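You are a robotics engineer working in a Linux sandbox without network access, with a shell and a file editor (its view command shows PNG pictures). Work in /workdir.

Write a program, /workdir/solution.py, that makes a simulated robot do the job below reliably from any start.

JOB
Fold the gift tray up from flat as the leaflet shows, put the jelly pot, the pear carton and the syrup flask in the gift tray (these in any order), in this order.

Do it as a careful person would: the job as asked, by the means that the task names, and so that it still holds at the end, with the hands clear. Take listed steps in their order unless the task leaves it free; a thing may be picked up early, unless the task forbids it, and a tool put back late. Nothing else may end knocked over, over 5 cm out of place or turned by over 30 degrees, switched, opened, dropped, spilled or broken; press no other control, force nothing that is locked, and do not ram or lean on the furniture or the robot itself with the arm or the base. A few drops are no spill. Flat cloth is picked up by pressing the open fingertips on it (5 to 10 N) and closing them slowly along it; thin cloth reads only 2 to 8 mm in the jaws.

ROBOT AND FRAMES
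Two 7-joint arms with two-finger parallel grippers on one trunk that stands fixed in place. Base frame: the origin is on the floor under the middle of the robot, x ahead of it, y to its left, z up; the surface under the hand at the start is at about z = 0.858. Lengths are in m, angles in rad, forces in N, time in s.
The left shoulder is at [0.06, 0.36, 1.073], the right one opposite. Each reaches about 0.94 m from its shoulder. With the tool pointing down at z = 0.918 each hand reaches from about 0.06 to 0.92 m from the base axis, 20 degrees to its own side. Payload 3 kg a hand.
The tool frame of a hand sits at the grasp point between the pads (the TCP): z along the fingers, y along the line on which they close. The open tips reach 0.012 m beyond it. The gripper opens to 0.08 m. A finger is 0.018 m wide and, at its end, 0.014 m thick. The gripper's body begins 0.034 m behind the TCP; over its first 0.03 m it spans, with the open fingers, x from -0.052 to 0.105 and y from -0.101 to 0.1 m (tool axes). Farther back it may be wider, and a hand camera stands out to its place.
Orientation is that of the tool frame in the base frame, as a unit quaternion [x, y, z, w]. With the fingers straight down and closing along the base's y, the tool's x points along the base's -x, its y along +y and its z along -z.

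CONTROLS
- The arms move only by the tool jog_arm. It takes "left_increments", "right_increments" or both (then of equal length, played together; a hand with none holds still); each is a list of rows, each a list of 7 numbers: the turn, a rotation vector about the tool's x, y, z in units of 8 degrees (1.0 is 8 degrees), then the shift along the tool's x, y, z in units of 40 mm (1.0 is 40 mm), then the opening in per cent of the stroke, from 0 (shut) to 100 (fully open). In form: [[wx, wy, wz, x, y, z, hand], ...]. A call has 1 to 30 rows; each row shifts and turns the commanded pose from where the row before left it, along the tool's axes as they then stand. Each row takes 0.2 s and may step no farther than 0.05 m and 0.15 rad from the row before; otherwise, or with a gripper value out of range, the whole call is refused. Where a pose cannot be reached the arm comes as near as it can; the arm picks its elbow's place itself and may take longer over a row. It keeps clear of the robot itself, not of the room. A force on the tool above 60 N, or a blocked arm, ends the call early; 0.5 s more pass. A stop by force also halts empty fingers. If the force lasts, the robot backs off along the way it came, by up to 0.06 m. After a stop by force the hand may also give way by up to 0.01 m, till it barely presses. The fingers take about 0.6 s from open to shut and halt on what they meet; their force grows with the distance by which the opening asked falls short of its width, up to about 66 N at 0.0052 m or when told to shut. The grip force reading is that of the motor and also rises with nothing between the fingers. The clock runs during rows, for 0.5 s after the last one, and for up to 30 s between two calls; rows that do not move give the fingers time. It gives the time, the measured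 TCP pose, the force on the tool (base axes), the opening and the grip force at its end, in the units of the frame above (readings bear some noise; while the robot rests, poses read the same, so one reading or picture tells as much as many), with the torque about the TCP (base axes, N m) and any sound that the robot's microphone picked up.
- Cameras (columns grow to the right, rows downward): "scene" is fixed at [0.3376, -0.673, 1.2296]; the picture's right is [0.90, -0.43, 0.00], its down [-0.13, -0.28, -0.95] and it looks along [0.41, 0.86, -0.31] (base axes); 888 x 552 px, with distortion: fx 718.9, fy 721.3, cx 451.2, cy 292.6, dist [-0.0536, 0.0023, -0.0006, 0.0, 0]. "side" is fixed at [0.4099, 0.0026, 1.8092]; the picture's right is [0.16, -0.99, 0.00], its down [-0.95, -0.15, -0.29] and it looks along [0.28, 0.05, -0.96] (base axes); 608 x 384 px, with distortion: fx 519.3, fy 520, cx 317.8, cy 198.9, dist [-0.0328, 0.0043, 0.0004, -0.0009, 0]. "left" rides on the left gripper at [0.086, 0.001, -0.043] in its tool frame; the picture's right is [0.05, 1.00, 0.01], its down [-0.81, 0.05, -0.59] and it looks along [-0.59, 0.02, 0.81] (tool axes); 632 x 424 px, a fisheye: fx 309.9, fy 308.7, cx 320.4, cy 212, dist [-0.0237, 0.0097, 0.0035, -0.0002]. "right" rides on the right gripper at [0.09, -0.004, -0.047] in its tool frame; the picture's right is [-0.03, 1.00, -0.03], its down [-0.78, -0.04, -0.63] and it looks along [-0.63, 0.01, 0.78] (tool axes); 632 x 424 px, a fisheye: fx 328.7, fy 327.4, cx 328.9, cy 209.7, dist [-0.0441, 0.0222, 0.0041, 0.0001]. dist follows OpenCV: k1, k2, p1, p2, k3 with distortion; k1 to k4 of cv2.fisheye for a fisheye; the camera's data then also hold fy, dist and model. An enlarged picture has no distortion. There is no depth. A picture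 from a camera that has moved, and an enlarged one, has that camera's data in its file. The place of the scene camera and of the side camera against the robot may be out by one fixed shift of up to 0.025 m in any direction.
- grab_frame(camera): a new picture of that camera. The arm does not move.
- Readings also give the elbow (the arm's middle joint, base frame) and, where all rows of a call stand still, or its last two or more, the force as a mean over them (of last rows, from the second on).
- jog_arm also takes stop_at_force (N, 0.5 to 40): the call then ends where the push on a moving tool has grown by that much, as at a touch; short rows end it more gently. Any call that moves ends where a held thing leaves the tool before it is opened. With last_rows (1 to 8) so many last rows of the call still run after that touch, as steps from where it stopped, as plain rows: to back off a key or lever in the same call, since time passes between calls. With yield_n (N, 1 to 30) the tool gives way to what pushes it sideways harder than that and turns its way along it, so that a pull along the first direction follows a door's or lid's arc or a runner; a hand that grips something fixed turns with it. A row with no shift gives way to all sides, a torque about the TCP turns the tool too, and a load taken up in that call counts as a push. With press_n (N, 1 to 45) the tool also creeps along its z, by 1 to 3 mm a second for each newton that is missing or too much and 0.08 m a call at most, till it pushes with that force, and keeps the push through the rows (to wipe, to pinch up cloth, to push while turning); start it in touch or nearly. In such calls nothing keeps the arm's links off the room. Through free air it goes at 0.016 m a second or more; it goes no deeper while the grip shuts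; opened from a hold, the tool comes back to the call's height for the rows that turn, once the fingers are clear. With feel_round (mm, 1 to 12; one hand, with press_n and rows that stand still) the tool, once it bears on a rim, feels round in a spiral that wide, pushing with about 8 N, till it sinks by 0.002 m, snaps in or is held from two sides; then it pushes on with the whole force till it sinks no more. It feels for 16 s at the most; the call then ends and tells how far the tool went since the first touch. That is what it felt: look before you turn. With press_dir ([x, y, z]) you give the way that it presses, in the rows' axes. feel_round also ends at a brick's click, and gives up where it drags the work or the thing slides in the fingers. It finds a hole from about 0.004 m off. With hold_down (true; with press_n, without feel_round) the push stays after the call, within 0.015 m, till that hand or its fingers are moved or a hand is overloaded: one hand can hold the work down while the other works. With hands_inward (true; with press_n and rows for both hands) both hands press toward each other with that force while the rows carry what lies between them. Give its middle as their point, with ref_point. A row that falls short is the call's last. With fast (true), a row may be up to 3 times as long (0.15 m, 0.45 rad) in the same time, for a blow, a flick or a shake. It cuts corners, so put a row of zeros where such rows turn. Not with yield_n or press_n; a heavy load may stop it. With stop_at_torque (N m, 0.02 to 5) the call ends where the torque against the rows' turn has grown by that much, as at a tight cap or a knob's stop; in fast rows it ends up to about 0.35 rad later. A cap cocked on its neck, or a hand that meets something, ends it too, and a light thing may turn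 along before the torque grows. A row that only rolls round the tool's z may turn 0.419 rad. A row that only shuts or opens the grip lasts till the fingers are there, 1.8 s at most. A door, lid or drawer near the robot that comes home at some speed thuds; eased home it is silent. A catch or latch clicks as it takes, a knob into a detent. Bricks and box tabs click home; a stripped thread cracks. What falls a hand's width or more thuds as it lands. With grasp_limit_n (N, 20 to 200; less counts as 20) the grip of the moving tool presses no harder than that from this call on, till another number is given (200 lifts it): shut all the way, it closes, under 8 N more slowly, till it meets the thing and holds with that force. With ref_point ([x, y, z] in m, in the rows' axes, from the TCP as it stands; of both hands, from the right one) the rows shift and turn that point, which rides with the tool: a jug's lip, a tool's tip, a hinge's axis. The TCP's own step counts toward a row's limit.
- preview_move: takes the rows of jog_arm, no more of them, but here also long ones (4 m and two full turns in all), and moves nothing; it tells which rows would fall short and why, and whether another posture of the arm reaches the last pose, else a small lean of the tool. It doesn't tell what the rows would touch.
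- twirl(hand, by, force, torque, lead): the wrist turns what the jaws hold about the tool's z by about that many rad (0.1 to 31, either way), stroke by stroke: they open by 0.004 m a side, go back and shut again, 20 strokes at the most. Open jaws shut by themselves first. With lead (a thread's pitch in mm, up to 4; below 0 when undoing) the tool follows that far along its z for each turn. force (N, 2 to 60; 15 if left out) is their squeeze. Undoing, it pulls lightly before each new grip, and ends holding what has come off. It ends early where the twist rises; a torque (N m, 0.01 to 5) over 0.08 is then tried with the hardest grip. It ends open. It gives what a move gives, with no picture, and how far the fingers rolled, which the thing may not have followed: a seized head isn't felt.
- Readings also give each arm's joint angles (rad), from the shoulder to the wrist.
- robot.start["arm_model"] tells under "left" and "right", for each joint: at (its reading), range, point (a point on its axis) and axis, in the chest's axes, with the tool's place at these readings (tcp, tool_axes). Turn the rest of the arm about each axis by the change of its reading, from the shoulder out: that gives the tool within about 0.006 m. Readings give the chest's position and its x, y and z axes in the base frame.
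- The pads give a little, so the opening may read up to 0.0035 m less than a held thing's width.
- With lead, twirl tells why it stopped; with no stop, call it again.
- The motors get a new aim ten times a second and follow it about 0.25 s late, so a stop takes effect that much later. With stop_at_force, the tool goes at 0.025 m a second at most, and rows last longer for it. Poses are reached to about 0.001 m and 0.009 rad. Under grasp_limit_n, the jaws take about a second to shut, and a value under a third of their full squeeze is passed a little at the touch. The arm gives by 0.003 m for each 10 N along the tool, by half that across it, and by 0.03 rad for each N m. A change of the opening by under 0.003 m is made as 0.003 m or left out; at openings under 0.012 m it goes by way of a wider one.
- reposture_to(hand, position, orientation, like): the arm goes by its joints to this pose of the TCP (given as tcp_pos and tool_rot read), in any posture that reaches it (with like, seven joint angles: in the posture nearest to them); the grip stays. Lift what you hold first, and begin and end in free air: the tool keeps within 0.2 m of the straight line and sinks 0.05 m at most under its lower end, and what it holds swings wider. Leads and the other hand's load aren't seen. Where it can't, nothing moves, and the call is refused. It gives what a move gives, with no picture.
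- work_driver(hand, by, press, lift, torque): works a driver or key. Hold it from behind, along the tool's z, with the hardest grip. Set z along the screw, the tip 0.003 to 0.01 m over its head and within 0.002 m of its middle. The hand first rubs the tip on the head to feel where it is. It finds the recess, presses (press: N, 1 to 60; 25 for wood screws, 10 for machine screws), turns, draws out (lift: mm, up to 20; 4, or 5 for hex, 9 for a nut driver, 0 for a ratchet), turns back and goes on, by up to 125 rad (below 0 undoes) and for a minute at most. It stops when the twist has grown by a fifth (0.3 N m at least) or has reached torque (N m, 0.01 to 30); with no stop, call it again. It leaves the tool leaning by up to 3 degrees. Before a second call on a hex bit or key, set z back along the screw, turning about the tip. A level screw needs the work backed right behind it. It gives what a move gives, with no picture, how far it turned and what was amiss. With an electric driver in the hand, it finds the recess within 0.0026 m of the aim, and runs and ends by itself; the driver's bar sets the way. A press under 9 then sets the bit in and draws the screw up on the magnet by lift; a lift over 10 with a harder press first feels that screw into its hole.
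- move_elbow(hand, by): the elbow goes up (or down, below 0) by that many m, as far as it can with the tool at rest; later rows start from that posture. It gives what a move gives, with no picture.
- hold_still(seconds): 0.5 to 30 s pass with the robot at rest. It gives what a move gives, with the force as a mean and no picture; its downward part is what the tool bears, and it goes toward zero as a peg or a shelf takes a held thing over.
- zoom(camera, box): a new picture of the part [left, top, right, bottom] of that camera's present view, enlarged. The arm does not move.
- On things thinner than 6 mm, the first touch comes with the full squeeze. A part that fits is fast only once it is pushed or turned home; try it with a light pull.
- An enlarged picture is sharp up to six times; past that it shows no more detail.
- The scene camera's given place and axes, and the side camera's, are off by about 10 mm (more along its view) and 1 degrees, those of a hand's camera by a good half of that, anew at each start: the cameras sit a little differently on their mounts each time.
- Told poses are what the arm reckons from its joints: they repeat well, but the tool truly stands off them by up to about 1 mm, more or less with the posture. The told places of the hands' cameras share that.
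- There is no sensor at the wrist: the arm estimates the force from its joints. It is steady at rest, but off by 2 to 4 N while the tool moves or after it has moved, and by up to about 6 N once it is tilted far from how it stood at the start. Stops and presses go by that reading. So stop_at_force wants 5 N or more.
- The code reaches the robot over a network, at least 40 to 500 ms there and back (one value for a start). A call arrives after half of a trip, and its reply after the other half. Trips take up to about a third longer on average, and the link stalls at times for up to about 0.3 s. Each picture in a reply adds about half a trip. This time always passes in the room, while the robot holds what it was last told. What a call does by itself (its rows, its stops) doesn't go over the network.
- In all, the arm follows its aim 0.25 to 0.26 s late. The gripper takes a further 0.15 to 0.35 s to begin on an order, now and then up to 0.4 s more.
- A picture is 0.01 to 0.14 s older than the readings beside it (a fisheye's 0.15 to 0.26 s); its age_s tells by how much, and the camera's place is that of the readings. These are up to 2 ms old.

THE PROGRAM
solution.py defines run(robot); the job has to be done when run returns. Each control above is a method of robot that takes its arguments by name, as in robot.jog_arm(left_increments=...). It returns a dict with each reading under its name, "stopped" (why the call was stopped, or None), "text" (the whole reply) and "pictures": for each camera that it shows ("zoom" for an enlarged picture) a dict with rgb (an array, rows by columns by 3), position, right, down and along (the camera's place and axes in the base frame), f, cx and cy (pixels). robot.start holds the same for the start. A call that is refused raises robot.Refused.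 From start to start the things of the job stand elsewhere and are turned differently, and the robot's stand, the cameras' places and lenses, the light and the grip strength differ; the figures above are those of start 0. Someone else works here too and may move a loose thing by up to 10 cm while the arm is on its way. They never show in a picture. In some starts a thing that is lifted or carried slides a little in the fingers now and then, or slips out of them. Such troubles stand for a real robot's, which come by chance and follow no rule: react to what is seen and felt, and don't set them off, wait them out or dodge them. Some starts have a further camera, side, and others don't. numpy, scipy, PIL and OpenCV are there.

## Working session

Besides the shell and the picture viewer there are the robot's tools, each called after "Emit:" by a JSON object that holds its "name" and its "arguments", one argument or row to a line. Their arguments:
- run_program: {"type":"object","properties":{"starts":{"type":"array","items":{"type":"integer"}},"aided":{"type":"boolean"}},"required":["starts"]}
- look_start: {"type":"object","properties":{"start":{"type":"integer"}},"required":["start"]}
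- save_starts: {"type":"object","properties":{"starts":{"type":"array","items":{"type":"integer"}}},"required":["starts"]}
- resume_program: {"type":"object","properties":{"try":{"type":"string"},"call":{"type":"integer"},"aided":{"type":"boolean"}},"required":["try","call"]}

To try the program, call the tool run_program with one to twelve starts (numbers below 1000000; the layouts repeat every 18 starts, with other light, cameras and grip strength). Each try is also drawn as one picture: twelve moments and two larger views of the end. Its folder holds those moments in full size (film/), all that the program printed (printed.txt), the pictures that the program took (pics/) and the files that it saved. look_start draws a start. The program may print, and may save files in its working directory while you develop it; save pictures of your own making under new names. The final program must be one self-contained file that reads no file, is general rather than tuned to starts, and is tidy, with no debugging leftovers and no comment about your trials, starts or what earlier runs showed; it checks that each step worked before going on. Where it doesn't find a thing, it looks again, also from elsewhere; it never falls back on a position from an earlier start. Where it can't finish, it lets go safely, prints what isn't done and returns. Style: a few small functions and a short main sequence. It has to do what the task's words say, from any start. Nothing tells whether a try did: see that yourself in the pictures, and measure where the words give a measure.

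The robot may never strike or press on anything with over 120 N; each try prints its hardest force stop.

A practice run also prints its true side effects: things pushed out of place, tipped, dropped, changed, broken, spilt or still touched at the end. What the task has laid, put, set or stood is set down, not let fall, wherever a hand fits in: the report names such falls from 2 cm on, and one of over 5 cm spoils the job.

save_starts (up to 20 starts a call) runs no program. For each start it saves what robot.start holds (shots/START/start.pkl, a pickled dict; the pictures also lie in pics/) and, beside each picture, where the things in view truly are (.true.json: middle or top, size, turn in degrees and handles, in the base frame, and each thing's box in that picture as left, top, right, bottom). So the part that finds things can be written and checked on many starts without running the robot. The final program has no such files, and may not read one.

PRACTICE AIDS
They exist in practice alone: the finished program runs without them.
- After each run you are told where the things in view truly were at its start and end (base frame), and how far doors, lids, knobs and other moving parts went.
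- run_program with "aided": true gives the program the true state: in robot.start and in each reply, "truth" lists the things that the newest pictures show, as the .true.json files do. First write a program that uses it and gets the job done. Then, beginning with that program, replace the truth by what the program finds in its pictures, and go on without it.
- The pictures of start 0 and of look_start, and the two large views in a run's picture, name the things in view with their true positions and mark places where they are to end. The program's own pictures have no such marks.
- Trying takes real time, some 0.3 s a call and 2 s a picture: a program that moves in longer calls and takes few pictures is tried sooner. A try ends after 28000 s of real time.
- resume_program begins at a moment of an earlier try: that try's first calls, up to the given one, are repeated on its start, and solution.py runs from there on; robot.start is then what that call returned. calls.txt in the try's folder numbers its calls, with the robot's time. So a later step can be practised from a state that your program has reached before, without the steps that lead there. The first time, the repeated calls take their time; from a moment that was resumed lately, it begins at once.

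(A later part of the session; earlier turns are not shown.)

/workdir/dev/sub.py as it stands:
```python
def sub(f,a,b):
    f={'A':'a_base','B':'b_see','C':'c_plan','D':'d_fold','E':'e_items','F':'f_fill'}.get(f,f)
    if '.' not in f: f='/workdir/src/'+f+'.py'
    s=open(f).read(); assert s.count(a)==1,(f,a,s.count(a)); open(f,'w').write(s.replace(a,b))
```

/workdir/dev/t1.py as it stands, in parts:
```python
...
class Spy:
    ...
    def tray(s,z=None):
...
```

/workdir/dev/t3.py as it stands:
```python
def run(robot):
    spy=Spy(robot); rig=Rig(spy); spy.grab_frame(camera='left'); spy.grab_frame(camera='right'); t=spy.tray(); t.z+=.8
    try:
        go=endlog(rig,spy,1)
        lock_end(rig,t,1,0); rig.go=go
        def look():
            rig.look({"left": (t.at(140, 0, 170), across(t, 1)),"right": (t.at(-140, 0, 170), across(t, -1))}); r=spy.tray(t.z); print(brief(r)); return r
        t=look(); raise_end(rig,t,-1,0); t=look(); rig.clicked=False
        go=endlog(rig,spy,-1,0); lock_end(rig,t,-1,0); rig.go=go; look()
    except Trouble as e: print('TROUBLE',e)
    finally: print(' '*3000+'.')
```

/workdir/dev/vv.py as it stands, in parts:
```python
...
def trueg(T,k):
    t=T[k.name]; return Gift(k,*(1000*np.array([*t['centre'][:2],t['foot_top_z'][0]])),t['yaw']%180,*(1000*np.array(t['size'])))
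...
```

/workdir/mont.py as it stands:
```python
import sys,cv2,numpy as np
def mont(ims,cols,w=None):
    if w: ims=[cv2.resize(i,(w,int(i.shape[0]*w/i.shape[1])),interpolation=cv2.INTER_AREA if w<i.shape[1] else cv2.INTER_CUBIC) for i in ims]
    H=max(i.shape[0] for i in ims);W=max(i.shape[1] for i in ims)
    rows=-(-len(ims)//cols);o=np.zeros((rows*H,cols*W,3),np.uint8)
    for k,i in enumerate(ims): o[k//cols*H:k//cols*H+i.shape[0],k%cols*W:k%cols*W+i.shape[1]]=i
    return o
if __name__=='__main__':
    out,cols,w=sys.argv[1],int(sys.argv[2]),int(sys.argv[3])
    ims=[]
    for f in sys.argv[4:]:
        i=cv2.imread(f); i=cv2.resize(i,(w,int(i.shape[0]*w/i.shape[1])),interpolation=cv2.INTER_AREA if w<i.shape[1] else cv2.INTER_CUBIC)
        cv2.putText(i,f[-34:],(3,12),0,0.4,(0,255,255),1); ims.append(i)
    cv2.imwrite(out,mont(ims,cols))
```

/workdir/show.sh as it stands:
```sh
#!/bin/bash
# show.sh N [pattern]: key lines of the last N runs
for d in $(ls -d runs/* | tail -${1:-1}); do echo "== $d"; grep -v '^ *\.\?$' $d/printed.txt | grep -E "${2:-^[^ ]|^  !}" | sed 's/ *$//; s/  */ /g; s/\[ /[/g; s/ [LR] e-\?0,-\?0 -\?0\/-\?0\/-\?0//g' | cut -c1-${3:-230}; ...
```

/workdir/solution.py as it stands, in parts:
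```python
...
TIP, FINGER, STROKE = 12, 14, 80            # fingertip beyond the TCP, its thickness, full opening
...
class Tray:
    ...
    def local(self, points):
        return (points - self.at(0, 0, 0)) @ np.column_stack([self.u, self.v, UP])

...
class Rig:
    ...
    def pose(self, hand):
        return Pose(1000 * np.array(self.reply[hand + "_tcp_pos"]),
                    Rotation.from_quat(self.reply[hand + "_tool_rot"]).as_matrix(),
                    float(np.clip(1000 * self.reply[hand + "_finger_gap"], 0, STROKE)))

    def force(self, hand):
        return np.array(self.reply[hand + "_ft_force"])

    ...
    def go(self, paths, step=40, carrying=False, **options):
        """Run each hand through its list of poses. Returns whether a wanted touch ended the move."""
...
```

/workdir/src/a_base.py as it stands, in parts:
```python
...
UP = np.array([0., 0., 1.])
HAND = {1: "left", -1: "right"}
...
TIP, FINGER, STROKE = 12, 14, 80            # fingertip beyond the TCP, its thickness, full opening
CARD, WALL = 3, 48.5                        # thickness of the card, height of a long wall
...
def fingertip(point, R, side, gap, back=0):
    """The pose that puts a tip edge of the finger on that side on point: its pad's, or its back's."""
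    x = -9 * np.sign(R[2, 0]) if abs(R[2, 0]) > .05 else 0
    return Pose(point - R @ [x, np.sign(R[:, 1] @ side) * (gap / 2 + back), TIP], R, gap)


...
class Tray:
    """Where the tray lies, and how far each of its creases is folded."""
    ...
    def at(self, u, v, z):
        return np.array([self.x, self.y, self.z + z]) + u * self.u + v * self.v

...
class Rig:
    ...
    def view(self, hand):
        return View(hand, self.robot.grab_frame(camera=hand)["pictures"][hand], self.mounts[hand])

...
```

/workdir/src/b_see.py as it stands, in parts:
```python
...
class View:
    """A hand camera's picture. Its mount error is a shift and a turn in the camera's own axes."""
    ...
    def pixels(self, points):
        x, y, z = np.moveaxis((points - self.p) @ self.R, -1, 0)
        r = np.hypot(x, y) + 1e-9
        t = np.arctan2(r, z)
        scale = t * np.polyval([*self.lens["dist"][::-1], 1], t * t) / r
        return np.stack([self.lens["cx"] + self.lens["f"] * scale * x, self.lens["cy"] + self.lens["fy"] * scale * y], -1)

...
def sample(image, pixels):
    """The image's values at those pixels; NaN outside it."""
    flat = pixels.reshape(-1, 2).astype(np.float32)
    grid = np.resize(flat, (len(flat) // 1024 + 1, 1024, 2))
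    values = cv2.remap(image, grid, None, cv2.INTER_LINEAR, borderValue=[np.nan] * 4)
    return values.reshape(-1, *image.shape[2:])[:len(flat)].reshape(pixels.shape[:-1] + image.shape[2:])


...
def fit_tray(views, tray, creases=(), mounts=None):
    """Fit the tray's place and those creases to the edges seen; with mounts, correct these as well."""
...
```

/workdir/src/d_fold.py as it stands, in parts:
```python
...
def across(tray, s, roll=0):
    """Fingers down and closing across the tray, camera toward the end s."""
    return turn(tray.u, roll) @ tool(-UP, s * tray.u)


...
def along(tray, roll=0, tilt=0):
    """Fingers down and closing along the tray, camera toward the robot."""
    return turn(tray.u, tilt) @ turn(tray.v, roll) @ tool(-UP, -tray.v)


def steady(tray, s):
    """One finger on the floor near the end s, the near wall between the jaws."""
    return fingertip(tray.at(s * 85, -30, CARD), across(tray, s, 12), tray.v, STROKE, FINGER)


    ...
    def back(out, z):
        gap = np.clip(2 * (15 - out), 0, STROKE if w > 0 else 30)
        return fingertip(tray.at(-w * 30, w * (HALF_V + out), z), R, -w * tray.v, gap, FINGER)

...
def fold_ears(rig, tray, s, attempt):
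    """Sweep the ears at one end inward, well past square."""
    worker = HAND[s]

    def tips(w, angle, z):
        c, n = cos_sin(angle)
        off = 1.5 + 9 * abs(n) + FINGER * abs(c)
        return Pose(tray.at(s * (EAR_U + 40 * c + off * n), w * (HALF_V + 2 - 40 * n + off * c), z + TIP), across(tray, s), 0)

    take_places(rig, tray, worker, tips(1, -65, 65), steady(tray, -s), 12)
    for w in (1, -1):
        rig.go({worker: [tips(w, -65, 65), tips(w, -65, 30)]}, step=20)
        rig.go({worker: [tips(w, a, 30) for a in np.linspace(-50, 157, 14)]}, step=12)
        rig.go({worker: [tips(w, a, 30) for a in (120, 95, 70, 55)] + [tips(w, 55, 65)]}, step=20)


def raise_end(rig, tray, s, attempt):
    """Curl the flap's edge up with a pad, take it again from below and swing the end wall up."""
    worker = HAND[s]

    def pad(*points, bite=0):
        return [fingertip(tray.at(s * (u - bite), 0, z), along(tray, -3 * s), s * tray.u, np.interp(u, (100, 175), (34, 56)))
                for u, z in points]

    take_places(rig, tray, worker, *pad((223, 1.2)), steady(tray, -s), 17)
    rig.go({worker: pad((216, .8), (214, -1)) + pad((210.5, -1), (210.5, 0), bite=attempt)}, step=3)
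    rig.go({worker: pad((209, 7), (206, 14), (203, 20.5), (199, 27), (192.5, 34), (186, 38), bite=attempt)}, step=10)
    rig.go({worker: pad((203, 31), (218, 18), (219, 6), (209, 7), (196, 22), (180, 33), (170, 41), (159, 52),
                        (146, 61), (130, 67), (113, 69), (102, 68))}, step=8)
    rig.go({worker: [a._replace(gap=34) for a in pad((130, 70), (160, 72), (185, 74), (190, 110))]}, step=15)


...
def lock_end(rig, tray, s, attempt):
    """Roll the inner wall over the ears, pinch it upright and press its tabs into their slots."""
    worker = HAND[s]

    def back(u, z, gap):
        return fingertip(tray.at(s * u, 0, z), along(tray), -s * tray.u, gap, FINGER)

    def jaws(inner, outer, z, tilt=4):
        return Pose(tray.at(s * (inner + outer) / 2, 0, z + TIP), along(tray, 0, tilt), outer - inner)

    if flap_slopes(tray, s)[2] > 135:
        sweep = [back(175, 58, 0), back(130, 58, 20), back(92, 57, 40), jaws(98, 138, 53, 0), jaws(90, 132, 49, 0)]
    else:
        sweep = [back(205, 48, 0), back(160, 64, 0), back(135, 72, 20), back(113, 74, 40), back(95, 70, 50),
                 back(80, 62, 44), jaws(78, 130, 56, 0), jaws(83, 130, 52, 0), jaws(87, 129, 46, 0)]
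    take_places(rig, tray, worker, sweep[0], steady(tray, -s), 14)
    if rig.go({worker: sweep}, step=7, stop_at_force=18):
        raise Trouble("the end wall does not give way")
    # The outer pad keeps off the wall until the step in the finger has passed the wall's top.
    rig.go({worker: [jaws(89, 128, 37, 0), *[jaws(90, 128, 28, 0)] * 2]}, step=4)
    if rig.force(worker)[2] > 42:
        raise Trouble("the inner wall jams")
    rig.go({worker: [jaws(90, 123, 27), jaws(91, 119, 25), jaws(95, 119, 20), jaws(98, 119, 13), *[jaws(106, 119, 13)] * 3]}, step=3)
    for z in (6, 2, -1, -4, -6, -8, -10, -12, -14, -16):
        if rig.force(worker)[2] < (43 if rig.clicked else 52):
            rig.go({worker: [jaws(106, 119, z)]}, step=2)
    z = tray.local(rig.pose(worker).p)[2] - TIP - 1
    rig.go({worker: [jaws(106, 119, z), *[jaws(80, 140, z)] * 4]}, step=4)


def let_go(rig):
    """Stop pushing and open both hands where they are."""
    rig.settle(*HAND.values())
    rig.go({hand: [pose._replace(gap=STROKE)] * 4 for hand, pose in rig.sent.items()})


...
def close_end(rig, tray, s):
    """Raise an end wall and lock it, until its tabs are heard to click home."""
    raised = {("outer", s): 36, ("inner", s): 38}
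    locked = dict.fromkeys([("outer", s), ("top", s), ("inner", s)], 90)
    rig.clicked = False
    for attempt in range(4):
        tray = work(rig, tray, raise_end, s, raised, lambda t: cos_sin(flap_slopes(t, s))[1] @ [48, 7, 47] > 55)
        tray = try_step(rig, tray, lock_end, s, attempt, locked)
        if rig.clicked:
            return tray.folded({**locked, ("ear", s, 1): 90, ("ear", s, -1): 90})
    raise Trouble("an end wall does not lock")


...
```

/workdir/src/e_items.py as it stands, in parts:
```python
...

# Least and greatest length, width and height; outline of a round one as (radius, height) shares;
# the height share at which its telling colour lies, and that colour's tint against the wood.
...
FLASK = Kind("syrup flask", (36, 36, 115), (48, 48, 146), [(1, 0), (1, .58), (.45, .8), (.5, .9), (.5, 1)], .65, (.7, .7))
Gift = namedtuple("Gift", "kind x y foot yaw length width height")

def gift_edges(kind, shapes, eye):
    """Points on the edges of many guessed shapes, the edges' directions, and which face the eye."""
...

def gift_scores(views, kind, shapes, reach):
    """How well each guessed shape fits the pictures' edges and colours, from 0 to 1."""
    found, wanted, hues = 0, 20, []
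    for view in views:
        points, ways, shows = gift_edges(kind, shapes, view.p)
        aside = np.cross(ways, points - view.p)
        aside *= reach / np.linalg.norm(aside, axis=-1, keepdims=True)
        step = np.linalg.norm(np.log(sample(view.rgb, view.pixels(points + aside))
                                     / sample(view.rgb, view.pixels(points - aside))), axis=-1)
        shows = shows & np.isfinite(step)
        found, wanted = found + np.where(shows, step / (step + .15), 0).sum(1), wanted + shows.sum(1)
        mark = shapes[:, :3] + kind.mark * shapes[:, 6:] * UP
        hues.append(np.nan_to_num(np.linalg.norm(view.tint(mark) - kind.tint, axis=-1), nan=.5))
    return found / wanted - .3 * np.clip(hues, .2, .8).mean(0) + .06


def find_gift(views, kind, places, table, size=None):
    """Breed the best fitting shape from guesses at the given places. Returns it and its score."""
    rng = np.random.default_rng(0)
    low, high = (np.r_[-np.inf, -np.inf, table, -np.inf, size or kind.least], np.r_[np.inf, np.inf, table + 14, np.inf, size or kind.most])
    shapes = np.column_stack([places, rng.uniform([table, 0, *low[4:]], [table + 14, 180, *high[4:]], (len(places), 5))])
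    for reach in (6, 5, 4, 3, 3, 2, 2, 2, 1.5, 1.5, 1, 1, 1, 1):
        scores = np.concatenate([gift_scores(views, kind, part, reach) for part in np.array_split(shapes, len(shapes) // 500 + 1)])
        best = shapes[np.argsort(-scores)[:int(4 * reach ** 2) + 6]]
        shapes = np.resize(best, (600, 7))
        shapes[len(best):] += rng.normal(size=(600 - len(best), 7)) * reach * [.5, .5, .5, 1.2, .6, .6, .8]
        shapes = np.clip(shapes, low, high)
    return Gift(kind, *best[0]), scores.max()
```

Emit:
{"name": "resume_program", "arguments": {
  "try": "064_start0",
  "call": 120,
  "aided": true
}}

```text
start 0: the program ran to its end; ended at 449 s after 64 calls; force stops 0; side effects: none; picture: runs/071_start0/film.png
truly, at the start (base frame, m): gift tray middle [0.638, 0.159, 0.859], turned -42.0 degrees; jelly pot middle [0.517, -0.149, 0.901], turned -99.0 degrees; gift tray inside top [0.641, 0.162, 0.861], turned -42.0 degrees; pear carton middle [0.591, -0.2, 0.915], turned 162.0 degrees; syrup flask middle [0.667, -0.227, 0.931], turned -177.0 degrees; gift tray left back ear middle [0.596, 0.319, 0.859], turned to 0.0 degrees (shut 90.0, open 0.0); gift tray left inner wall middle [0.497, 0.288, 0.859], turned to 0.0 degrees (shut 90.0, open 0.0); gift tray left wall top middle [0.517, 0.27, 0.859], turned to 0.0 degrees (shut 90.0, open 0.0); gift tray left outer wall middle [0.537, 0.252, 0.859], turned to 0.0 degrees (shut 90.0, open 0.0); gift tray right board middle [0.598, -0.188, 0.864], turned -113.0 degrees; hazelnut cup middle [0.559, -0.398, 0.896], turned -132.0 degrees; gift tray left front ear middle [0.475, 0.187, 0.859], turned to 0.0 degrees (shut 90.0, open 0.0); juice glass middle [0.688, 0.466, 0.901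], turned 84.0 degrees; gift tray back wall middle [0.7, 0.226, 0.859], turned to 0.0 degrees (shut 90.0, open 0.0); gift tray front wall middle [0.577, 0.092, 0.859], turned to 0.0 degrees (shut 90.0, open 0.0); juice glass middle [0.699, 0.566, 0.901], turned 84.0 degrees
truly, at the end (base frame, m): gift tray middle [0.514, 0.228, 0.859], turned -90.0 degrees; jelly pot middle [0.517, -0.149, 0.901], turned -99.0 degrees; gift tray inside top [0.518, 0.228, 0.861], turned -90.0 degrees; pear carton middle [0.591, -0.2, 0.915], turned 162.0 degrees; syrup flask middle [0.667, -0.227, 0.931], turned -177.0 degrees; gift tray left inner wall middle [0.515, 0.361, 0.91], turned to 70.3 degrees (shut 90.0, open 0.0); gift tray right inner wall middle [0.514, 0.107, 0.911], turned to 70.8 degrees (shut 90.0, open 0.0); gift tray right wall top middle [0.514, 0.085, 0.9], turned to 39.3 degrees (shut 90.0, open 0.0); gift tray left wall top middle [0.515, 0.38, 0.894], turned to 35.4 degrees (shut 90.0, open 0.0); gift tray left back ear middle [0.555, 0.344, 0.885], turned to 78.9 degrees (shut 90.0, open 0.0); gift tray left front ear middle [0.474, 0.344, 0.885], turned to 78.9 degrees (shut 90.0, open 0.0); gift tray right back ear middle [0.554, 0.114, 0.885], turned to 82.3 degrees (shut 90.0, open 0.0); gift tray right outer wall middle [0.514, 0.1, 0.878], turned to 51.1 degrees (shut 90.0, open 0.0); gift tray right front ear middle [0.474, 0.115, 0.885], turned to 82.3 degrees (shut 90.0, open 0.0); gift tray left outer wall middle [0.515, 0.36, 0.875], turned to 39.6 degrees (shut 90.0, open 0.0); gift tray back wall middle [0.584, 0.228, 0.884], turned to 83.8 degrees (shut 90.0, open 0.0)
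truly, parts that move: gift tray left back ear turns from 90 (shut) to 0 (open) degrees: 0 at the start, 0 to 90.1 on the way, 78.9 at the end; gift tray left inner wall turns from 90 (shut) to 0 (open) degrees: 0 at the start, 0 to 125.4 on the way, 70.3 at the end; gift tray left wall top turns from 90 (shut) to 0 (open) degrees: 0 at the start, 0 to 70.4 on the way, 35.4 at the end; gift tray left outer wall turns from 90 (shut) to 0 (open) degrees: 0 at the start, 0 to 90.6 on the way, 39.6 at the end; gift tray left front ear turns from 90 (shut) to 0 (open) degrees: 0 at the start, 0 to 90.1 on the way, 78.9 at the end; gift tray back wall turns from 90 (shut) to 0 (open) degrees: 0 at the start, 0 to 86 on the way, 83.8 at the end; gift tray front wall turns from 90 (shut) to 0 (open) degrees: 0 at the start, 0 to 86.4 on the way, 83.8 at the end; gift tray right back ear turns from 90 (shut) to 0 (open) degrees: 79.1 at the start, 79 to 90.1 on the way, 82.3 at the end
                                                                                                                                                                                                                                                                                                                                                                                                                                                                                                                                                                                                                                                                                                                                                                                                                                                                                                                                                                                                                                                                                                                                                                                                                                                                                                                                                                                                                                                               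                                                                                                                                                                                                                                                                                                                                                                                                                                                                                                                                                                                                                                                                                                                                                                                                                                                                                                                                                                                                                                                                                                                                   .
```

```bash
cd /workdir && ./show.sh 1 . 100 | tail -n +12
```

```text
E13 89..117 z28.2 F0,2,6 g28.4/1 e89,89 87/27/118
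E14 93..118 z21.5 F-2,-2,3 g24.5/1 e90,90 89/35/122
E15 96..118 z15.0 F-1,0,4 g21.6/0 e90,90 90/42/122
E16 102..115 z13.9 F-6,2,0 g13.0/3 e90,90 91/47/125
 ! 17 stopped in row 1 (left hand): the held thing left the tool; the commanded pose is now the meas
E18 102..115 z10.2 F-4,-3,7 g13.0/1 e90,90 90/52/123
E19 102..115 z9.9 F-4,-5,17 g12.6/0 e90,90 90/53/121
E20 102..115 z9.3 F-5,-9,23 g13.0/2 e90,90 90/58/117
E21 102..115 z8.7 F-4,-12,29 g13.0/3 e90,90 90/64/112
E22 102..115 z8.4 F-6,-11,31 g13.0/4 e90,90 90/67/108
E23 102..115 z7.9 F-6,-13,37 g13.3/4 e90,90 90/70/105
E24 102..115 z7.8 F-6,-15,42 g13.3/4 e90,90 90/70/105
E25 102..115 z7.7 F-6,-17,48 g13.3/4 e90,90 90/70/105
E26 102..115 z7.6 F-4,-19,53 g13.3/5 e90,90 90/70/105
 ! 27 stopped in row 1 (left hand): the held thing left the tool; the commanded pose is now the meas
E28 102..115 z8.8 F-2,3,6 g13.0/2 e90,90 90/68/107
E29 77..137 z8.9 F4,-1,7 g59.8/0 e90,90 91/67/75
(513.4 232.4 0.2 z858.3) w 86,86 L e84,84 51/39/72 R e79,77 1/0/0
(513.6 232.6 0.2 z858.3) w 82,81 L e79,79 43/36/73 R e79,77 33/3/36
E44 219..219 z70.0 F1,0,1 g0.0/50 e79,77 33/3/36
E45 220..220 z48.7 F-0,1,2 g0.0/50 e79,77 33/3/36
E46 87..129 z46.9 F-1,3,4 g42.5/1 e89,89 88/15/100
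E47 88..127 z33.3 F-2,2,11 g38.5/1 e90,90 90/19/119
E48 102..115 z25.7 F-7,-0,22 g13.0/9 e90,90 90/46/123
 ! 49 stopped in row 1 (right hand): the held thing left the tool; the commanded pose is now the mea
E50 104..117 z10.1 F-4,1,5 g13.0/2 e90,90 91/54/122
E51 104..116 z9.6 F0,-0,12 g12.6/1 e90,90 90/56/120
E52 104..116 z9.1 F-1,-1,17 g12.6/1 e90,90 90/61/116
E53 103..115 z8.3 F1,-3,20 g12.6/0 e90,90 90/67/109
E54 103..115 z8.1 F1,-3,24 g12.6/0 e90,90 90/69/107
E55 103..115 z8.0 F4,-5,28 g12.6/0 e90,90 90/69/107
E56 103..115 z8.0 F4,-6,30 g12.6/0 e90,90 90/69/107
E57 102..115 z7.9 F6,-7,34 g12.6/0 e90,90 90/69/107
E58 102..115 z7.9 F7,-8,38 g12.6/1 e90,90 90/69/107
E59 102..115 z7.8 F9,-10,42 g12.6/1 e90,90 90/69/107
E60 79..140 z9.5 F1,1,6 g60.5/0 e90,90 90/59/85
(514.4 228.2 -0.2 z858.3) w 84,84 L e79,79 40/35/70 R e82,82 51/39/71
```

```bash
cd /workdir && python3 - <<'EOF'
s=open('src/d_fold.py').read()
a=s.index('    rig.go({worker: [jaws(90, 123, 27)'); b=s.index('def let_go')
s=s[:a]+'''    rig.go({worker: [jaws(90, 123, 27), jaws(91, 119, 25), jaws(95, 119, 20), jaws(98, 119, 13), jaws(105, 118, 9)]}, step=3)
    # The palm presses on the wall's top. A pinch brings the tabs over their slots, but must not last: it brakes them.
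    for z in (0, -4, -7, -10, -12, -14, -16, -18, -20, -22):
        if rig.force(worker)[2] < (43 if rig.clicked else 51):
            pinch = [] if rig.clicked else [jaws(107.5, 115.5, z)] * 4
            rig.go({worker: [jaws(105, 118, z), *pinch, *[jaws(105, 118, z)] * 3]}, step=2)
    z = tray.local(rig.pose(worker).p)[2] - TIP - 1
    rig.go({worker: [jaws(105, 118, z), *[jaws(80, 140, z)] * 4]}, step=4)


'''+s[b:]
open('src/d_fold.py','w').write(s)
EOF
sed -i 's/go=endlog(rig,spy,1)/go=endlog(rig,spy,1,0)/' dev/t3.py; cat src/*.py dev/t1.py dev/t3.py > solution.py
```

```text
(no output)
```

Emit:
{"name": "resume_program", "arguments": {
  "try": "064_start0",
  "call": 120,
  "aided": true
}}

```text
start 0: the program ran to its end; ended at 460 s after 47 calls; force stops 0; side effects: none; picture: runs/072_start0/film.png
truly, at the start (base frame, m): gift tray middle [0.638, 0.159, 0.859], turned -42.0 degrees; jelly pot middle [0.517, -0.149, 0.901], turned -99.0 degrees; gift tray inside top [0.641, 0.162, 0.861], turned -42.0 degrees; pear carton middle [0.591, -0.2, 0.915], turned 162.0 degrees; syrup flask middle [0.667, -0.227, 0.931], turned -177.0 degrees; gift tray left back ear middle [0.596, 0.319, 0.859], turned to 0.0 degrees (shut 90.0, open 0.0); gift tray left inner wall middle [0.497, 0.288, 0.859], turned to 0.0 degrees (shut 90.0, open 0.0); gift tray left wall top middle [0.517, 0.27, 0.859], turned to 0.0 degrees (shut 90.0, open 0.0); gift tray left outer wall middle [0.537, 0.252, 0.859], turned to 0.0 degrees (shut 90.0, open 0.0); gift tray right board middle [0.598, -0.188, 0.864], turned -113.0 degrees; hazelnut cup middle [0.559, -0.398, 0.896], turned -132.0 degrees; gift tray left front ear middle [0.475, 0.187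, 0.859], turned to 0.0 degrees (shut 90.0, open 0.0); juice glass middle [0.688, 0.466, 0.901], turned 84.0 degrees; gift tray back wall middle [0.7, 0.226, 0.859], turned to 0.0 degrees (shut 90.0, open 0.0); gift tray front wall middle [0.577, 0.092, 0.859], turned to 0.0 degrees (shut 90.0, open 0.0); juice glass middle [0.699, 0.566, 0.901], turned 84.0 degrees
truly, at the end (base frame, m): gift tray middle [0.514, 0.231, 0.859], turned -90.0 degrees; jelly pot middle [0.517, -0.149, 0.901], turned -99.0 degrees; gift tray inside top [0.518, 0.231, 0.861], turned -90.0 degrees; pear carton middle [0.591, -0.2, 0.915], turned 162.0 degrees; syrup flask middle [0.667, -0.227, 0.931], turned -177.0 degrees; gift tray left wall top middle [0.514, 0.341, 0.908], turned to 90.5 degrees (shut 90.0, open 0.0); gift tray left outer wall middle [0.514, 0.344, 0.884], turned to 89.4 degrees (shut 90.0, open 0.0); gift tray left inner wall middle [0.514, 0.337, 0.884], turned to 88.7 degrees (shut 90.0, open 0.0); gift tray right inner wall middle [0.514, 0.047, 0.884], turned to 40.0 degrees (shut 90.0, open 0.0); gift tray right front ear middle [0.476, 0.115, 0.883], turned to 77.4 degrees (shut 90.0, open 0.0); gift tray right back ear middle [0.553, 0.116, 0.883], turned to 79.2 degrees (shut 90.0, open 0.0); gift tray left front ear middle [0.476, 0.341, 0.883], turned to 89.5 degrees (shut 90.0, open 0.0); gift tray left back ear middle [0.552, 0.341, 0.883], turned to 89.6 degrees (shut 90.0, open 0.0); gift tray right wall top middle [0.514, 0.066, 0.866], turned to 0.4 degrees (shut 90.0, open 0.0); gift tray right outer wall middle [0.514, 0.094, 0.862], turned to 7.1 degrees (shut 90.0, open 0.0); gift tray front wall middle [0.447, 0.231, 0.884], turned to 88.2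 degrees (shut 90.0, open 0.0)
truly, parts that move: gift tray left back ear turns from 90 (shut) to 0 (open) degrees: 0 at the start, 0 to 90 on the way, 89.6 at the end; gift tray left inner wall turns from 90 (shut) to 0 (open) degrees: 0 at the start, 0 to 123.2 on the way, 88.7 at the end; gift tray left wall top turns from 90 (shut) to 0 (open) degrees: 0 at the start, 0 to 92.2 on the way, 90.5 at the end; gift tray left outer wall turns from 90 (shut) to 0 (open) degrees: 0 at the start, 0 to 90.5 on the way, 89.4 at the end; gift tray left front ear turns from 90 (shut) to 0 (open) degrees: 0 at the start, 0 to 90 on the way, 89.5 at the end; gift tray back wall turns from 90 (shut) to 0 (open) degrees: 0 at the start, 0 to 88 on the way, 88 at the end; gift tray front wall turns from 90 (shut) to 0 (open) degrees: 0 at the start, 0 to 88.2 on the way, 88.2 at the end; gift tray right back ear turns from 90 (shut) to 0 (open) degrees: 79.1 at the start, 79 to 86 on the way, 79.2 at the end
                                                                                                                                                                                                                                                                                                                                                                                                                                                                                                                                                                                                                                                                                                                                                                                                                                                                                                                                                                                                                                                                                                                                                                                                                                                                                                                                                                                                                                        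                                                                                                                                                                                                                                                                                                                                                                                                                                                                                                                                                                                                                                                                                                                                                                                                                                                                                                                                                                                                                                                                                                                                                          .
```

```bash
cd /workdir && ./show.sh 1 . 90 | tail -n +4
```

```text
E5 88..131 z49.5 F1,0,2 g42.8/0 e87,86 74/34/83
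E6 88..127 z30.3 F-1,-2,6 g39.2/0 e89,89 86/30/111
E7 103..115 z11.0 F-5,-2,6 g11.9/4 e90,90 90/52/123
E8 104..117 z8.3 F-2,-7,22 g13.3/0 e90,90 90/70/108
E9 104..117 z8.1 F-1,-11,32 g13.0/0 e90,90 90/70/109
 ! 10 heard: click, click
E10 103..116 z5.8 F-1,-7,30 g13.3/0 e90,90 89/92/88
E11 103..116 z5.7 F-1,-10,38 g13.3/0 e90,90 90/92/88
E12 103..117 z5.5 F-1,-12,44 g13.3/0 e90,90 90/92/88
E13 79..139 z6.3 F1,1,6 g60.1/0 e90,90 90/91/88
(512.2 230.6 0.3 z858.3) w 88,88 L e90,90 89/91/88 R e79,77 0/0/0
(512.6 230.6 0.2 z858.3) w 88,88 L e90,90 89/91/88 R e79,77 16/-1/41
E28 219..219 z69.8 F0,2,1 g0.0/44 e79,77 16/-1/41
E29 219..219 z48.6 F-1,2,0 g0.0/44 e79,77 16/-1/41
E30 88..130 z47.0 F-0,2,2 g41.8/0 e79,77 17/0/41
E31 90..129 z28.8 F-0,1,2 g38.9/0 e79,77 17/0/41
E32 105..118 z10.5 F-1,2,2 g13.0/0 e84,84 15/0/41
E33 105..118 z4.3 F-1,3,6 g13.3/0 e84,84 0/0/40
E34 105..118 z4.1 F2,-0,14 g12.6/0 e84,84 -0/0/40
E35 104..117 z4.1 F2,-0,19 g13.0/0 e85,85 -0/0/40
E36 104..117 z3.9 F3,-1,24 g13.3/0 e85,85 -0/0/40
E37 104..117 z3.9 F3,-3,28 g12.6/1 e85,85 -0/0/40
E38 104..116 z3.9 F5,-4,32 g12.6/0 e85,85 -0/0/40
E39 104..117 z3.8 F6,-5,36 g13.0/0 e85,85 -0/0/40
E40 106..116 z3.9 F7,-6,39 g10.4/0 e86,86 -0/0/40
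E41 103..116 z3.5 F7,-5,42 g13.7/0 e85,86 -0/0/40
E42 104..116 z3.5 F8,-7,46 g11.5/18 e86,86 -0/0/40
E43 79..140 z4.5 F-2,-0,4 g60.5/0 e79,77 -0/0/40
(513.8 231.0 0.0 z858.3) w 88,88 L e90,90 89/90/89 R e79,77 7/0/40
```

```bash
cd /workdir && python3 - <<'EOF'
import sys; sys.path.insert(0,'dev')
from sub import sub
sub('D','''def steady(tray, s):
    """One finger on the floor near the end s, the near wall between the jaws."""
    return fingertip(tray.at(s * 85, -30, CARD), across(tray, s, 12), tray.v, STROKE, FINGER)''','''def steady(tray, u):
    """One finger on the floor at u, the near wall between the jaws."""
    return fingertip(tray.at(u, -30, CARD), across(tray, np.sign(u), 12), tray.v, STROKE, FINGER)''')
sub('D','steady(tray, -s), 12)','steady(tray, -80 * s), 12)')
sub('D','steady(tray, -s), 17)','steady(tray, -65 * s), 22)')
sub('D','steady(tray, -s), 14)','steady(tray, -85 * s), 14)')
sub('D','''        return [fingertip(tray.at(s * (u - bite), 0, z), along(tray, -3 * s), s * tray.u, np.interp(u, (100, 175), (34, 56)))
                for u, z in points]''','''        return [fingertip(tray.at(s * (u - bite), 0, z), along(tray, -s * np.interp(u, (100, 175), (12, 3))),
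                          s * tray.u, np.interp(u, (100, 175), (34, 56))) for u, z in points]''')
sub('D','[back(205, 48, 0), back(160, 64, 0), back(135, 72, 20), back(113, 74, 40), back(95, 70, 50),\n                 back(80, 62, 44),','[back(210, 38, 0), back(160, 64, 0), back(135, 72, 20), back(113, 74, 40), back(95, 70, 50),\n                 back(80, 62, 44),')
sub('D','[48, 7, 47] > 55','[48, 7, 47] > 52')
s=open('src/e_items.py').read()
a=s.index('# Least and greatest'); b=s.index('Gift = namedtuple')
s=s[:a]+'''# Least and greatest length, width and height; the outline of a round one as (radius, height) shares;
# the tints that tell it from other things, by the share of its height at which they lie.
Kind = namedtuple("Kind", "name least most profile marks")
KINDS = [Kind("jelly pot", (41, 41, 55), (55, 55, 73), [(.96, 0), (.96, .8), (.97, 1)], {1: (0, -.5)}),
         Kind("pear carton", (49, 34, 75), (64, 46, 96), None, {1: (-.05, -.05)}),
         Kind("syrup flask", (36, 36, 115), (48, 48, 146),
              [(.98, 0), (.98, .58), (.85, .66), (.44, .8), (.44, .88), (.53, .885), (.53, 1)],
              {.6: (.65, .4), .9: (.15, -.55)})]
'''+s[b:]
open('src/e_items.py','w').write(s)
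sub('E','''        mark = shapes[:, :3] + kind.mark * shapes[:, 6:] * UP
        hues.append(np.nan_to_num(np.linalg.norm(view.tint(mark) - kind.tint, axis=-1), nan=.5))
    return found / wanted - .3 * np.clip(hues, .2, .8).mean(0) + .06''','''        hues += [np.linalg.norm(view.tint(shapes[:, :3] + share * shapes[:, 6:] * UP) - tint, axis=-1)
                 for share, tint in kind.marks.items()]
    return found / wanted - .3 * np.ma.masked_invalid(np.clip(hues, .2, .8)).mean(0).filled(.8) + .06''')
sub('E','''np.log(sample(view.rgb, view.pixels(points + aside))
                                     / sample(view.rgb, view.pixels(points - aside)))''','''np.log((sample(view.rgb, view.pixels(points + aside)) + OFFS)
                                     / (sample(view.rgb, view.pixels(points - aside)) + OFFS))''')
EOF
cat > /tmp/g.py <<'EOF'
exec(open('/workdir/dev/vv.py').read())
OFFS=float(sys.argv[1]); sp=float(sys.argv[2])
for s in (0,4,5,9,10,12,16,17):
    L=pickle.load(open(f'/workdir/runs/061_start{s}/log.pkl','rb'))
    mounts={h:np.zeros(6) for h in HAND.values()}
    vs=[View(h,p,mounts[h]) for e in L if e['tag']!='dragged' for h,p in e['pics'].items()]
    t=Tray(**L[2]['tray']); fit_tray(vs,t,mounts=mounts)
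    views=[View('right',e['pics']['right'],mounts['right']) for e in L if e['tag']=='items'][:2]
    T=L[5]['T']; c=1000*np.array(T['pear carton']['centre'])
    places=np.array(list(product(np.arange(400,900,sp),np.arange(c[1]-220,c[1]+300,sp))))
    o=f'{s:2}'; t0=time.time()
    for k in KINDS:
        g,sc=find_gift(views,k,places,t.z); q=trueg(T,k); d=np.array(g[1:])-q[1:]; d[3]=(d[3]+90)%180-90
        o+=f' | {sc:.2f} {d[0]:.0f} {d[1]:.0f} f{d[2]:.0f} l{d[4]:.0f} top{d[2]+d[6]:.0f}'+(f' y{d[3]:.0f} w{d[5]:.0f}' if not k.profile else '')
    print(o,'%.1fs'%(time.time()-t0))
EOF
python3 /tmp/g.py 15 12
```

```text
 0 | 0.54 5 1 f1 l2 top-1 | 0.40 -23 -174 f-1 l-4 top-13 y32 w-5 | 0.54 6 2 f1 l-1 top1 0.3s
 4 | 0.53 7 -1 f0 l1 top-2 | 0.53 5 -1 f0 l-1 top2 y0 w0 | 0.57 6 -1 f0 l-2 top2 0.3s
 5 | 0.56 -7 -3 f2 l-2 top2 | 0.53 -8 -2 f2 l-0 top4 y-1 w-0 | 0.58 -6 -2 f-3 l-2 top3 0.3s
 9 | 0.54 2 -2 f-0 l2 top-2 | 0.39 -51 -178 f-11 l6 top-16 y-37 w-5 | 0.46 -1 -4 f2 l-2 top0 0.3s
10 | 0.58 -1 0 f1 l2 top-1 | 0.53 -0 -0 f-1 l0 top0 y1 w-0 | 0.49 -0 -0 f1 l1 top-0 0.3s
12 | 0.56 -1 -9 f2 l1 top-1 | 0.44 -70 -155 f-0 l-7 top-5 y-1 w2 | 0.52 1 -10 f2 l0 top-12 0.3s
16 | 0.57 -1 -1 f2 l0 top1 | 0.37 -45 -209 f-5 l-5 top-12 y-11 w-2 | 0.56 -1 -1 f2 l1 top2 0.3s
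17 | 0.43 -7 -2 f2 l-2 top3 | 0.41 -38 -169 f-5 l-6 top-7 y53 w4 | 0.50 -6 -2 f-10 l-1 top1 0.3s
```

```bash
cd /workdir && python3 - <<'EOF'
s=open('src/e_items.py').read()
a=s.index('def gift_scores')
s=s[:a]+'''def gift_scores(views, kind, shapes, reach):
    """How well each guessed shape fits: its edges should stand out from their surroundings, its tints match."""
    found, wanted, hues = 0, 20, []
    for view in views:
        points, ways, shows = gift_edges(kind, shapes, view.p)
        aside = np.cross(ways, points - view.p)
        pixels = view.pixels(points)
        aside = view.pixels(points + aside * reach / np.linalg.norm(aside, axis=-1, keepdims=True)) - pixels
        steps = np.linalg.norm(np.diff([np.log(sample(view.rgb, pixels + k * aside) + OFFS) for k in (-3, -1, 1, 3)], axis=0), axis=-1)
        edge = np.tensordot([-SUR, 1, -SUR], steps / (steps + SAT), 1)
        shows = shows & np.isfinite(edge)
        found, wanted = found + np.where(shows, edge, 0).sum(1), wanted + shows.sum(1)
        hues += [np.linalg.norm(view.tint(shapes[:, :3] + share * shapes[:, 6:] * UP) - tint, axis=-1)
                 for share, tint in kind.marks.items()]
    return found / wanted - .3 * np.ma.masked_invalid(np.clip(hues, .2, .8)).mean(0).filled(.8) + .06


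def find_gift(views, kind, places, table, size=None):
    """Breed the best fitting shape from guesses at the given places. Returns it and its score."""
    rng = np.random.default_rng(0)
    low, high = np.r_[-np.inf, -np.inf, table, -np.inf, size or kind.least], np.r_[np.inf, np.inf, table + 14, np.inf, size or kind.most]
    shapes = np.column_stack([places, rng.uniform([table, 0, *low[4:]], [table + 14, 180, *high[4:]], (len(places), 5))])
    for reach in np.geomspace(5, 1, 20):
        scores = np.concatenate([gift_scores(views, kind, part, reach) for part in np.array_split(shapes, len(shapes) // 500 + 1)])
        shapes = shapes[np.argsort(-scores)]
        best_of_cell = np.unique(shapes[:, :2] // (.4 * reach ** 2), axis=0, return_index=True)[1]
        best = shapes[np.sort(best_of_cell)[:int(12 * reach ** 2)]]
        shapes = np.resize(best, (2000, 7))
        shapes[len(best):] += rng.normal(size=(2000 - len(best), 7)) * reach * [.5, .5, .6, .7 * reach, .6, .6, 1.2]
        shapes = np.clip(shapes, low, high)
    return Gift(kind, *best[0]), scores.max()
'''
open('src/e_items.py','w').write(s)
EOF
cat > /tmp/g.py <<'EOF'
exec(open('/workdir/dev/vv.py').read())
OFFS,SUR,SAT=map(float,sys.argv[1:4]); sp=6
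for s in (0,4,5,9,10,12,16,17):
    L=pickle.load(open(f'/workdir/runs/061_start{s}/log.pkl','rb'))
    mounts={h:np.zeros(6) for h in HAND.values()}
    vs=[View(h,p,mounts[h]) for e in L if e['tag']!='dragged' for h,p in e['pics'].items()]
    t=Tray(**L[2]['tray']); fit_tray(vs,t,mounts=mounts)
    views=[View('right',e['pics']['right'],mounts['right']) for e in L if e['tag']=='items'][:2]
    T=L[5]['T']; c=1000*np.array(T['pear carton']['centre'])
    places=np.array(list(product(np.arange(400,900,sp),np.arange(c[1]-220,c[1]+300,sp))))
    o=f'{s:2}'; t0=time.time()
    for k in KINDS:
        g,sc=find_gift(views,k,places,t.z); q=trueg(T,k); d=np.array(g[1:])-q[1:]; d[3]=(d[3]+90)%180-90
        g2,s2=find_gift(views,k,places[np.linalg.norm(places-q[1:3],axis=1)>70],t.z)
        o+=f' | {sc:.2f}/{s2:.2f} {d[0]:.0f} {d[1]:.0f} f{d[2]:.0f} top{d[2]+d[6]:.0f}'+(f' y{d[3]:.0f}' if not k.profile else '')
    print(o,'%.1fs'%(time.time()-t0))
EOF
python3 /tmp/g.py 15 .4 .15 > /tmp/o1 & python3 /tmp/g.py 5 .4 .08 >/tmp/o2; wait; cat /tmp/o1 /tmp/o2
```

```text
 0 | 0.18/0.09 6 1 f2 top-6 | 0.24/0.15 5 1 f-3 top1 y-1 | 0.20/0.07 5 2 f2 top2 5.1s
 4 | 0.21/0.10 8 -1 f0 top-2 | 0.27/0.12 5 -1 f0 top2 y0 | 0.24/0.06 6 -1 f-10 top2 5.3s
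 5 | 0.24/0.10 -7 -2 f-2 top2 | 0.28/0.16 -7 -2 f2 top3 y-1 | 0.23/0.08 -6 -2 f-3 top3 5.1s
 9 | 0.21/0.06 1 -1 f2 top-2 | 0.22/0.14 0 -2 f2 top2 y-0 | 0.14/0.06 -1 -4 f2 top1 5.1s
10 | 0.22/0.11 -1 -0 f-3 top0 | 0.28/0.15 -0 -1 f-1 top0 y0 | 0.14/0.10 -0 -0 f-11 top-0 4.7s
12 | 0.22/0.10 0 -9 f0 top-2 | 0.22/0.16 -0 -10 f-2 top0 y-1 | 0.19/0.02 -0 -10 f-2 top-1 5.3s
16 | 0.22/0.06 -1 -1 f2 top2 | 0.14/0.14 12 8 f2 top2 y88 | 0.23/0.05 -1 -1 f2 top1 5.0s
17 | 0.13/0.09 -6 -2 f2 top3 | 0.22/0.15 -6 -3 f2 top1 y0 | 0.19/0.06 -7 -3 f1 top3 4.5s
 0 | 0.18/0.11 5 1 f1 top5 | 0.25/0.16 5 1 f-3 top2 y-0 | 0.20/0.08 6 1 f2 top2 5.4s
 4 | 0.22/0.14 8 -1 f0 top-2 | 0.27/0.13 5 -1 f-0 top3 y0 | 0.24/0.09 6 -0 f-10 top3 5.8s
 5 | 0.23/0.13 -7 -3 f-3 top2 | 0.27/0.18 -8 -2 f2 top3 y-1 | 0.23/0.12 -7 -2 f-3 top3 5.4s
 9 | 0.21/0.08 4 -3 f2 top-1 | 0.23/0.16 -0 -2 f2 top2 y-1 | 0.15/0.09 -3 -3 f-5 top1 4.8s
10 | 0.23/0.13 -1 -0 f-6 top0 | 0.26/0.17 -1 -1 f-1 top-0 y1 | 0.13/0.13 -0 -0 f-1 top-1 4.9s
12 | 0.23/0.11 -1 -10 f2 top2 | 0.23/0.17 -1 -9 f2 top0 y-1 | 0.20/0.05 -0 -10 f-3 top-2 5.0s
16 | 0.21/0.07 0 -2 f-2 top2 | 0.22/0.16 0 -1 f-0 top1 y-0 | 0.23/0.07 -1 -1 f2 top1 4.8s
17 | 0.13/0.10 -6 -3 f2 top3 | 0.23/0.16 -7 -3 f-1 top2 y-0 | 0.19/0.09 -7 -3 f-1 top3 4.1s
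```

```bash
cd /workdir && python3 - <<'EOF'
exec(open('/workdir/dev/vv.py').read())
ims=[]
for s in (9,10,16,17):
    L=pickle.load(open(f'/workdir/runs/061_start{s}/log.pkl','rb'))
    ims+=[e['pics']['right']['rgb'][:330,100:540,::-1] for e in L if e['tag']=='items'][:2]
cv2.imwrite('/tmp/a.png',np.vstack([np.hstack(ims[:4]),np.hstack(ims[4:])]))
EOF
```

```text
(no output)
```

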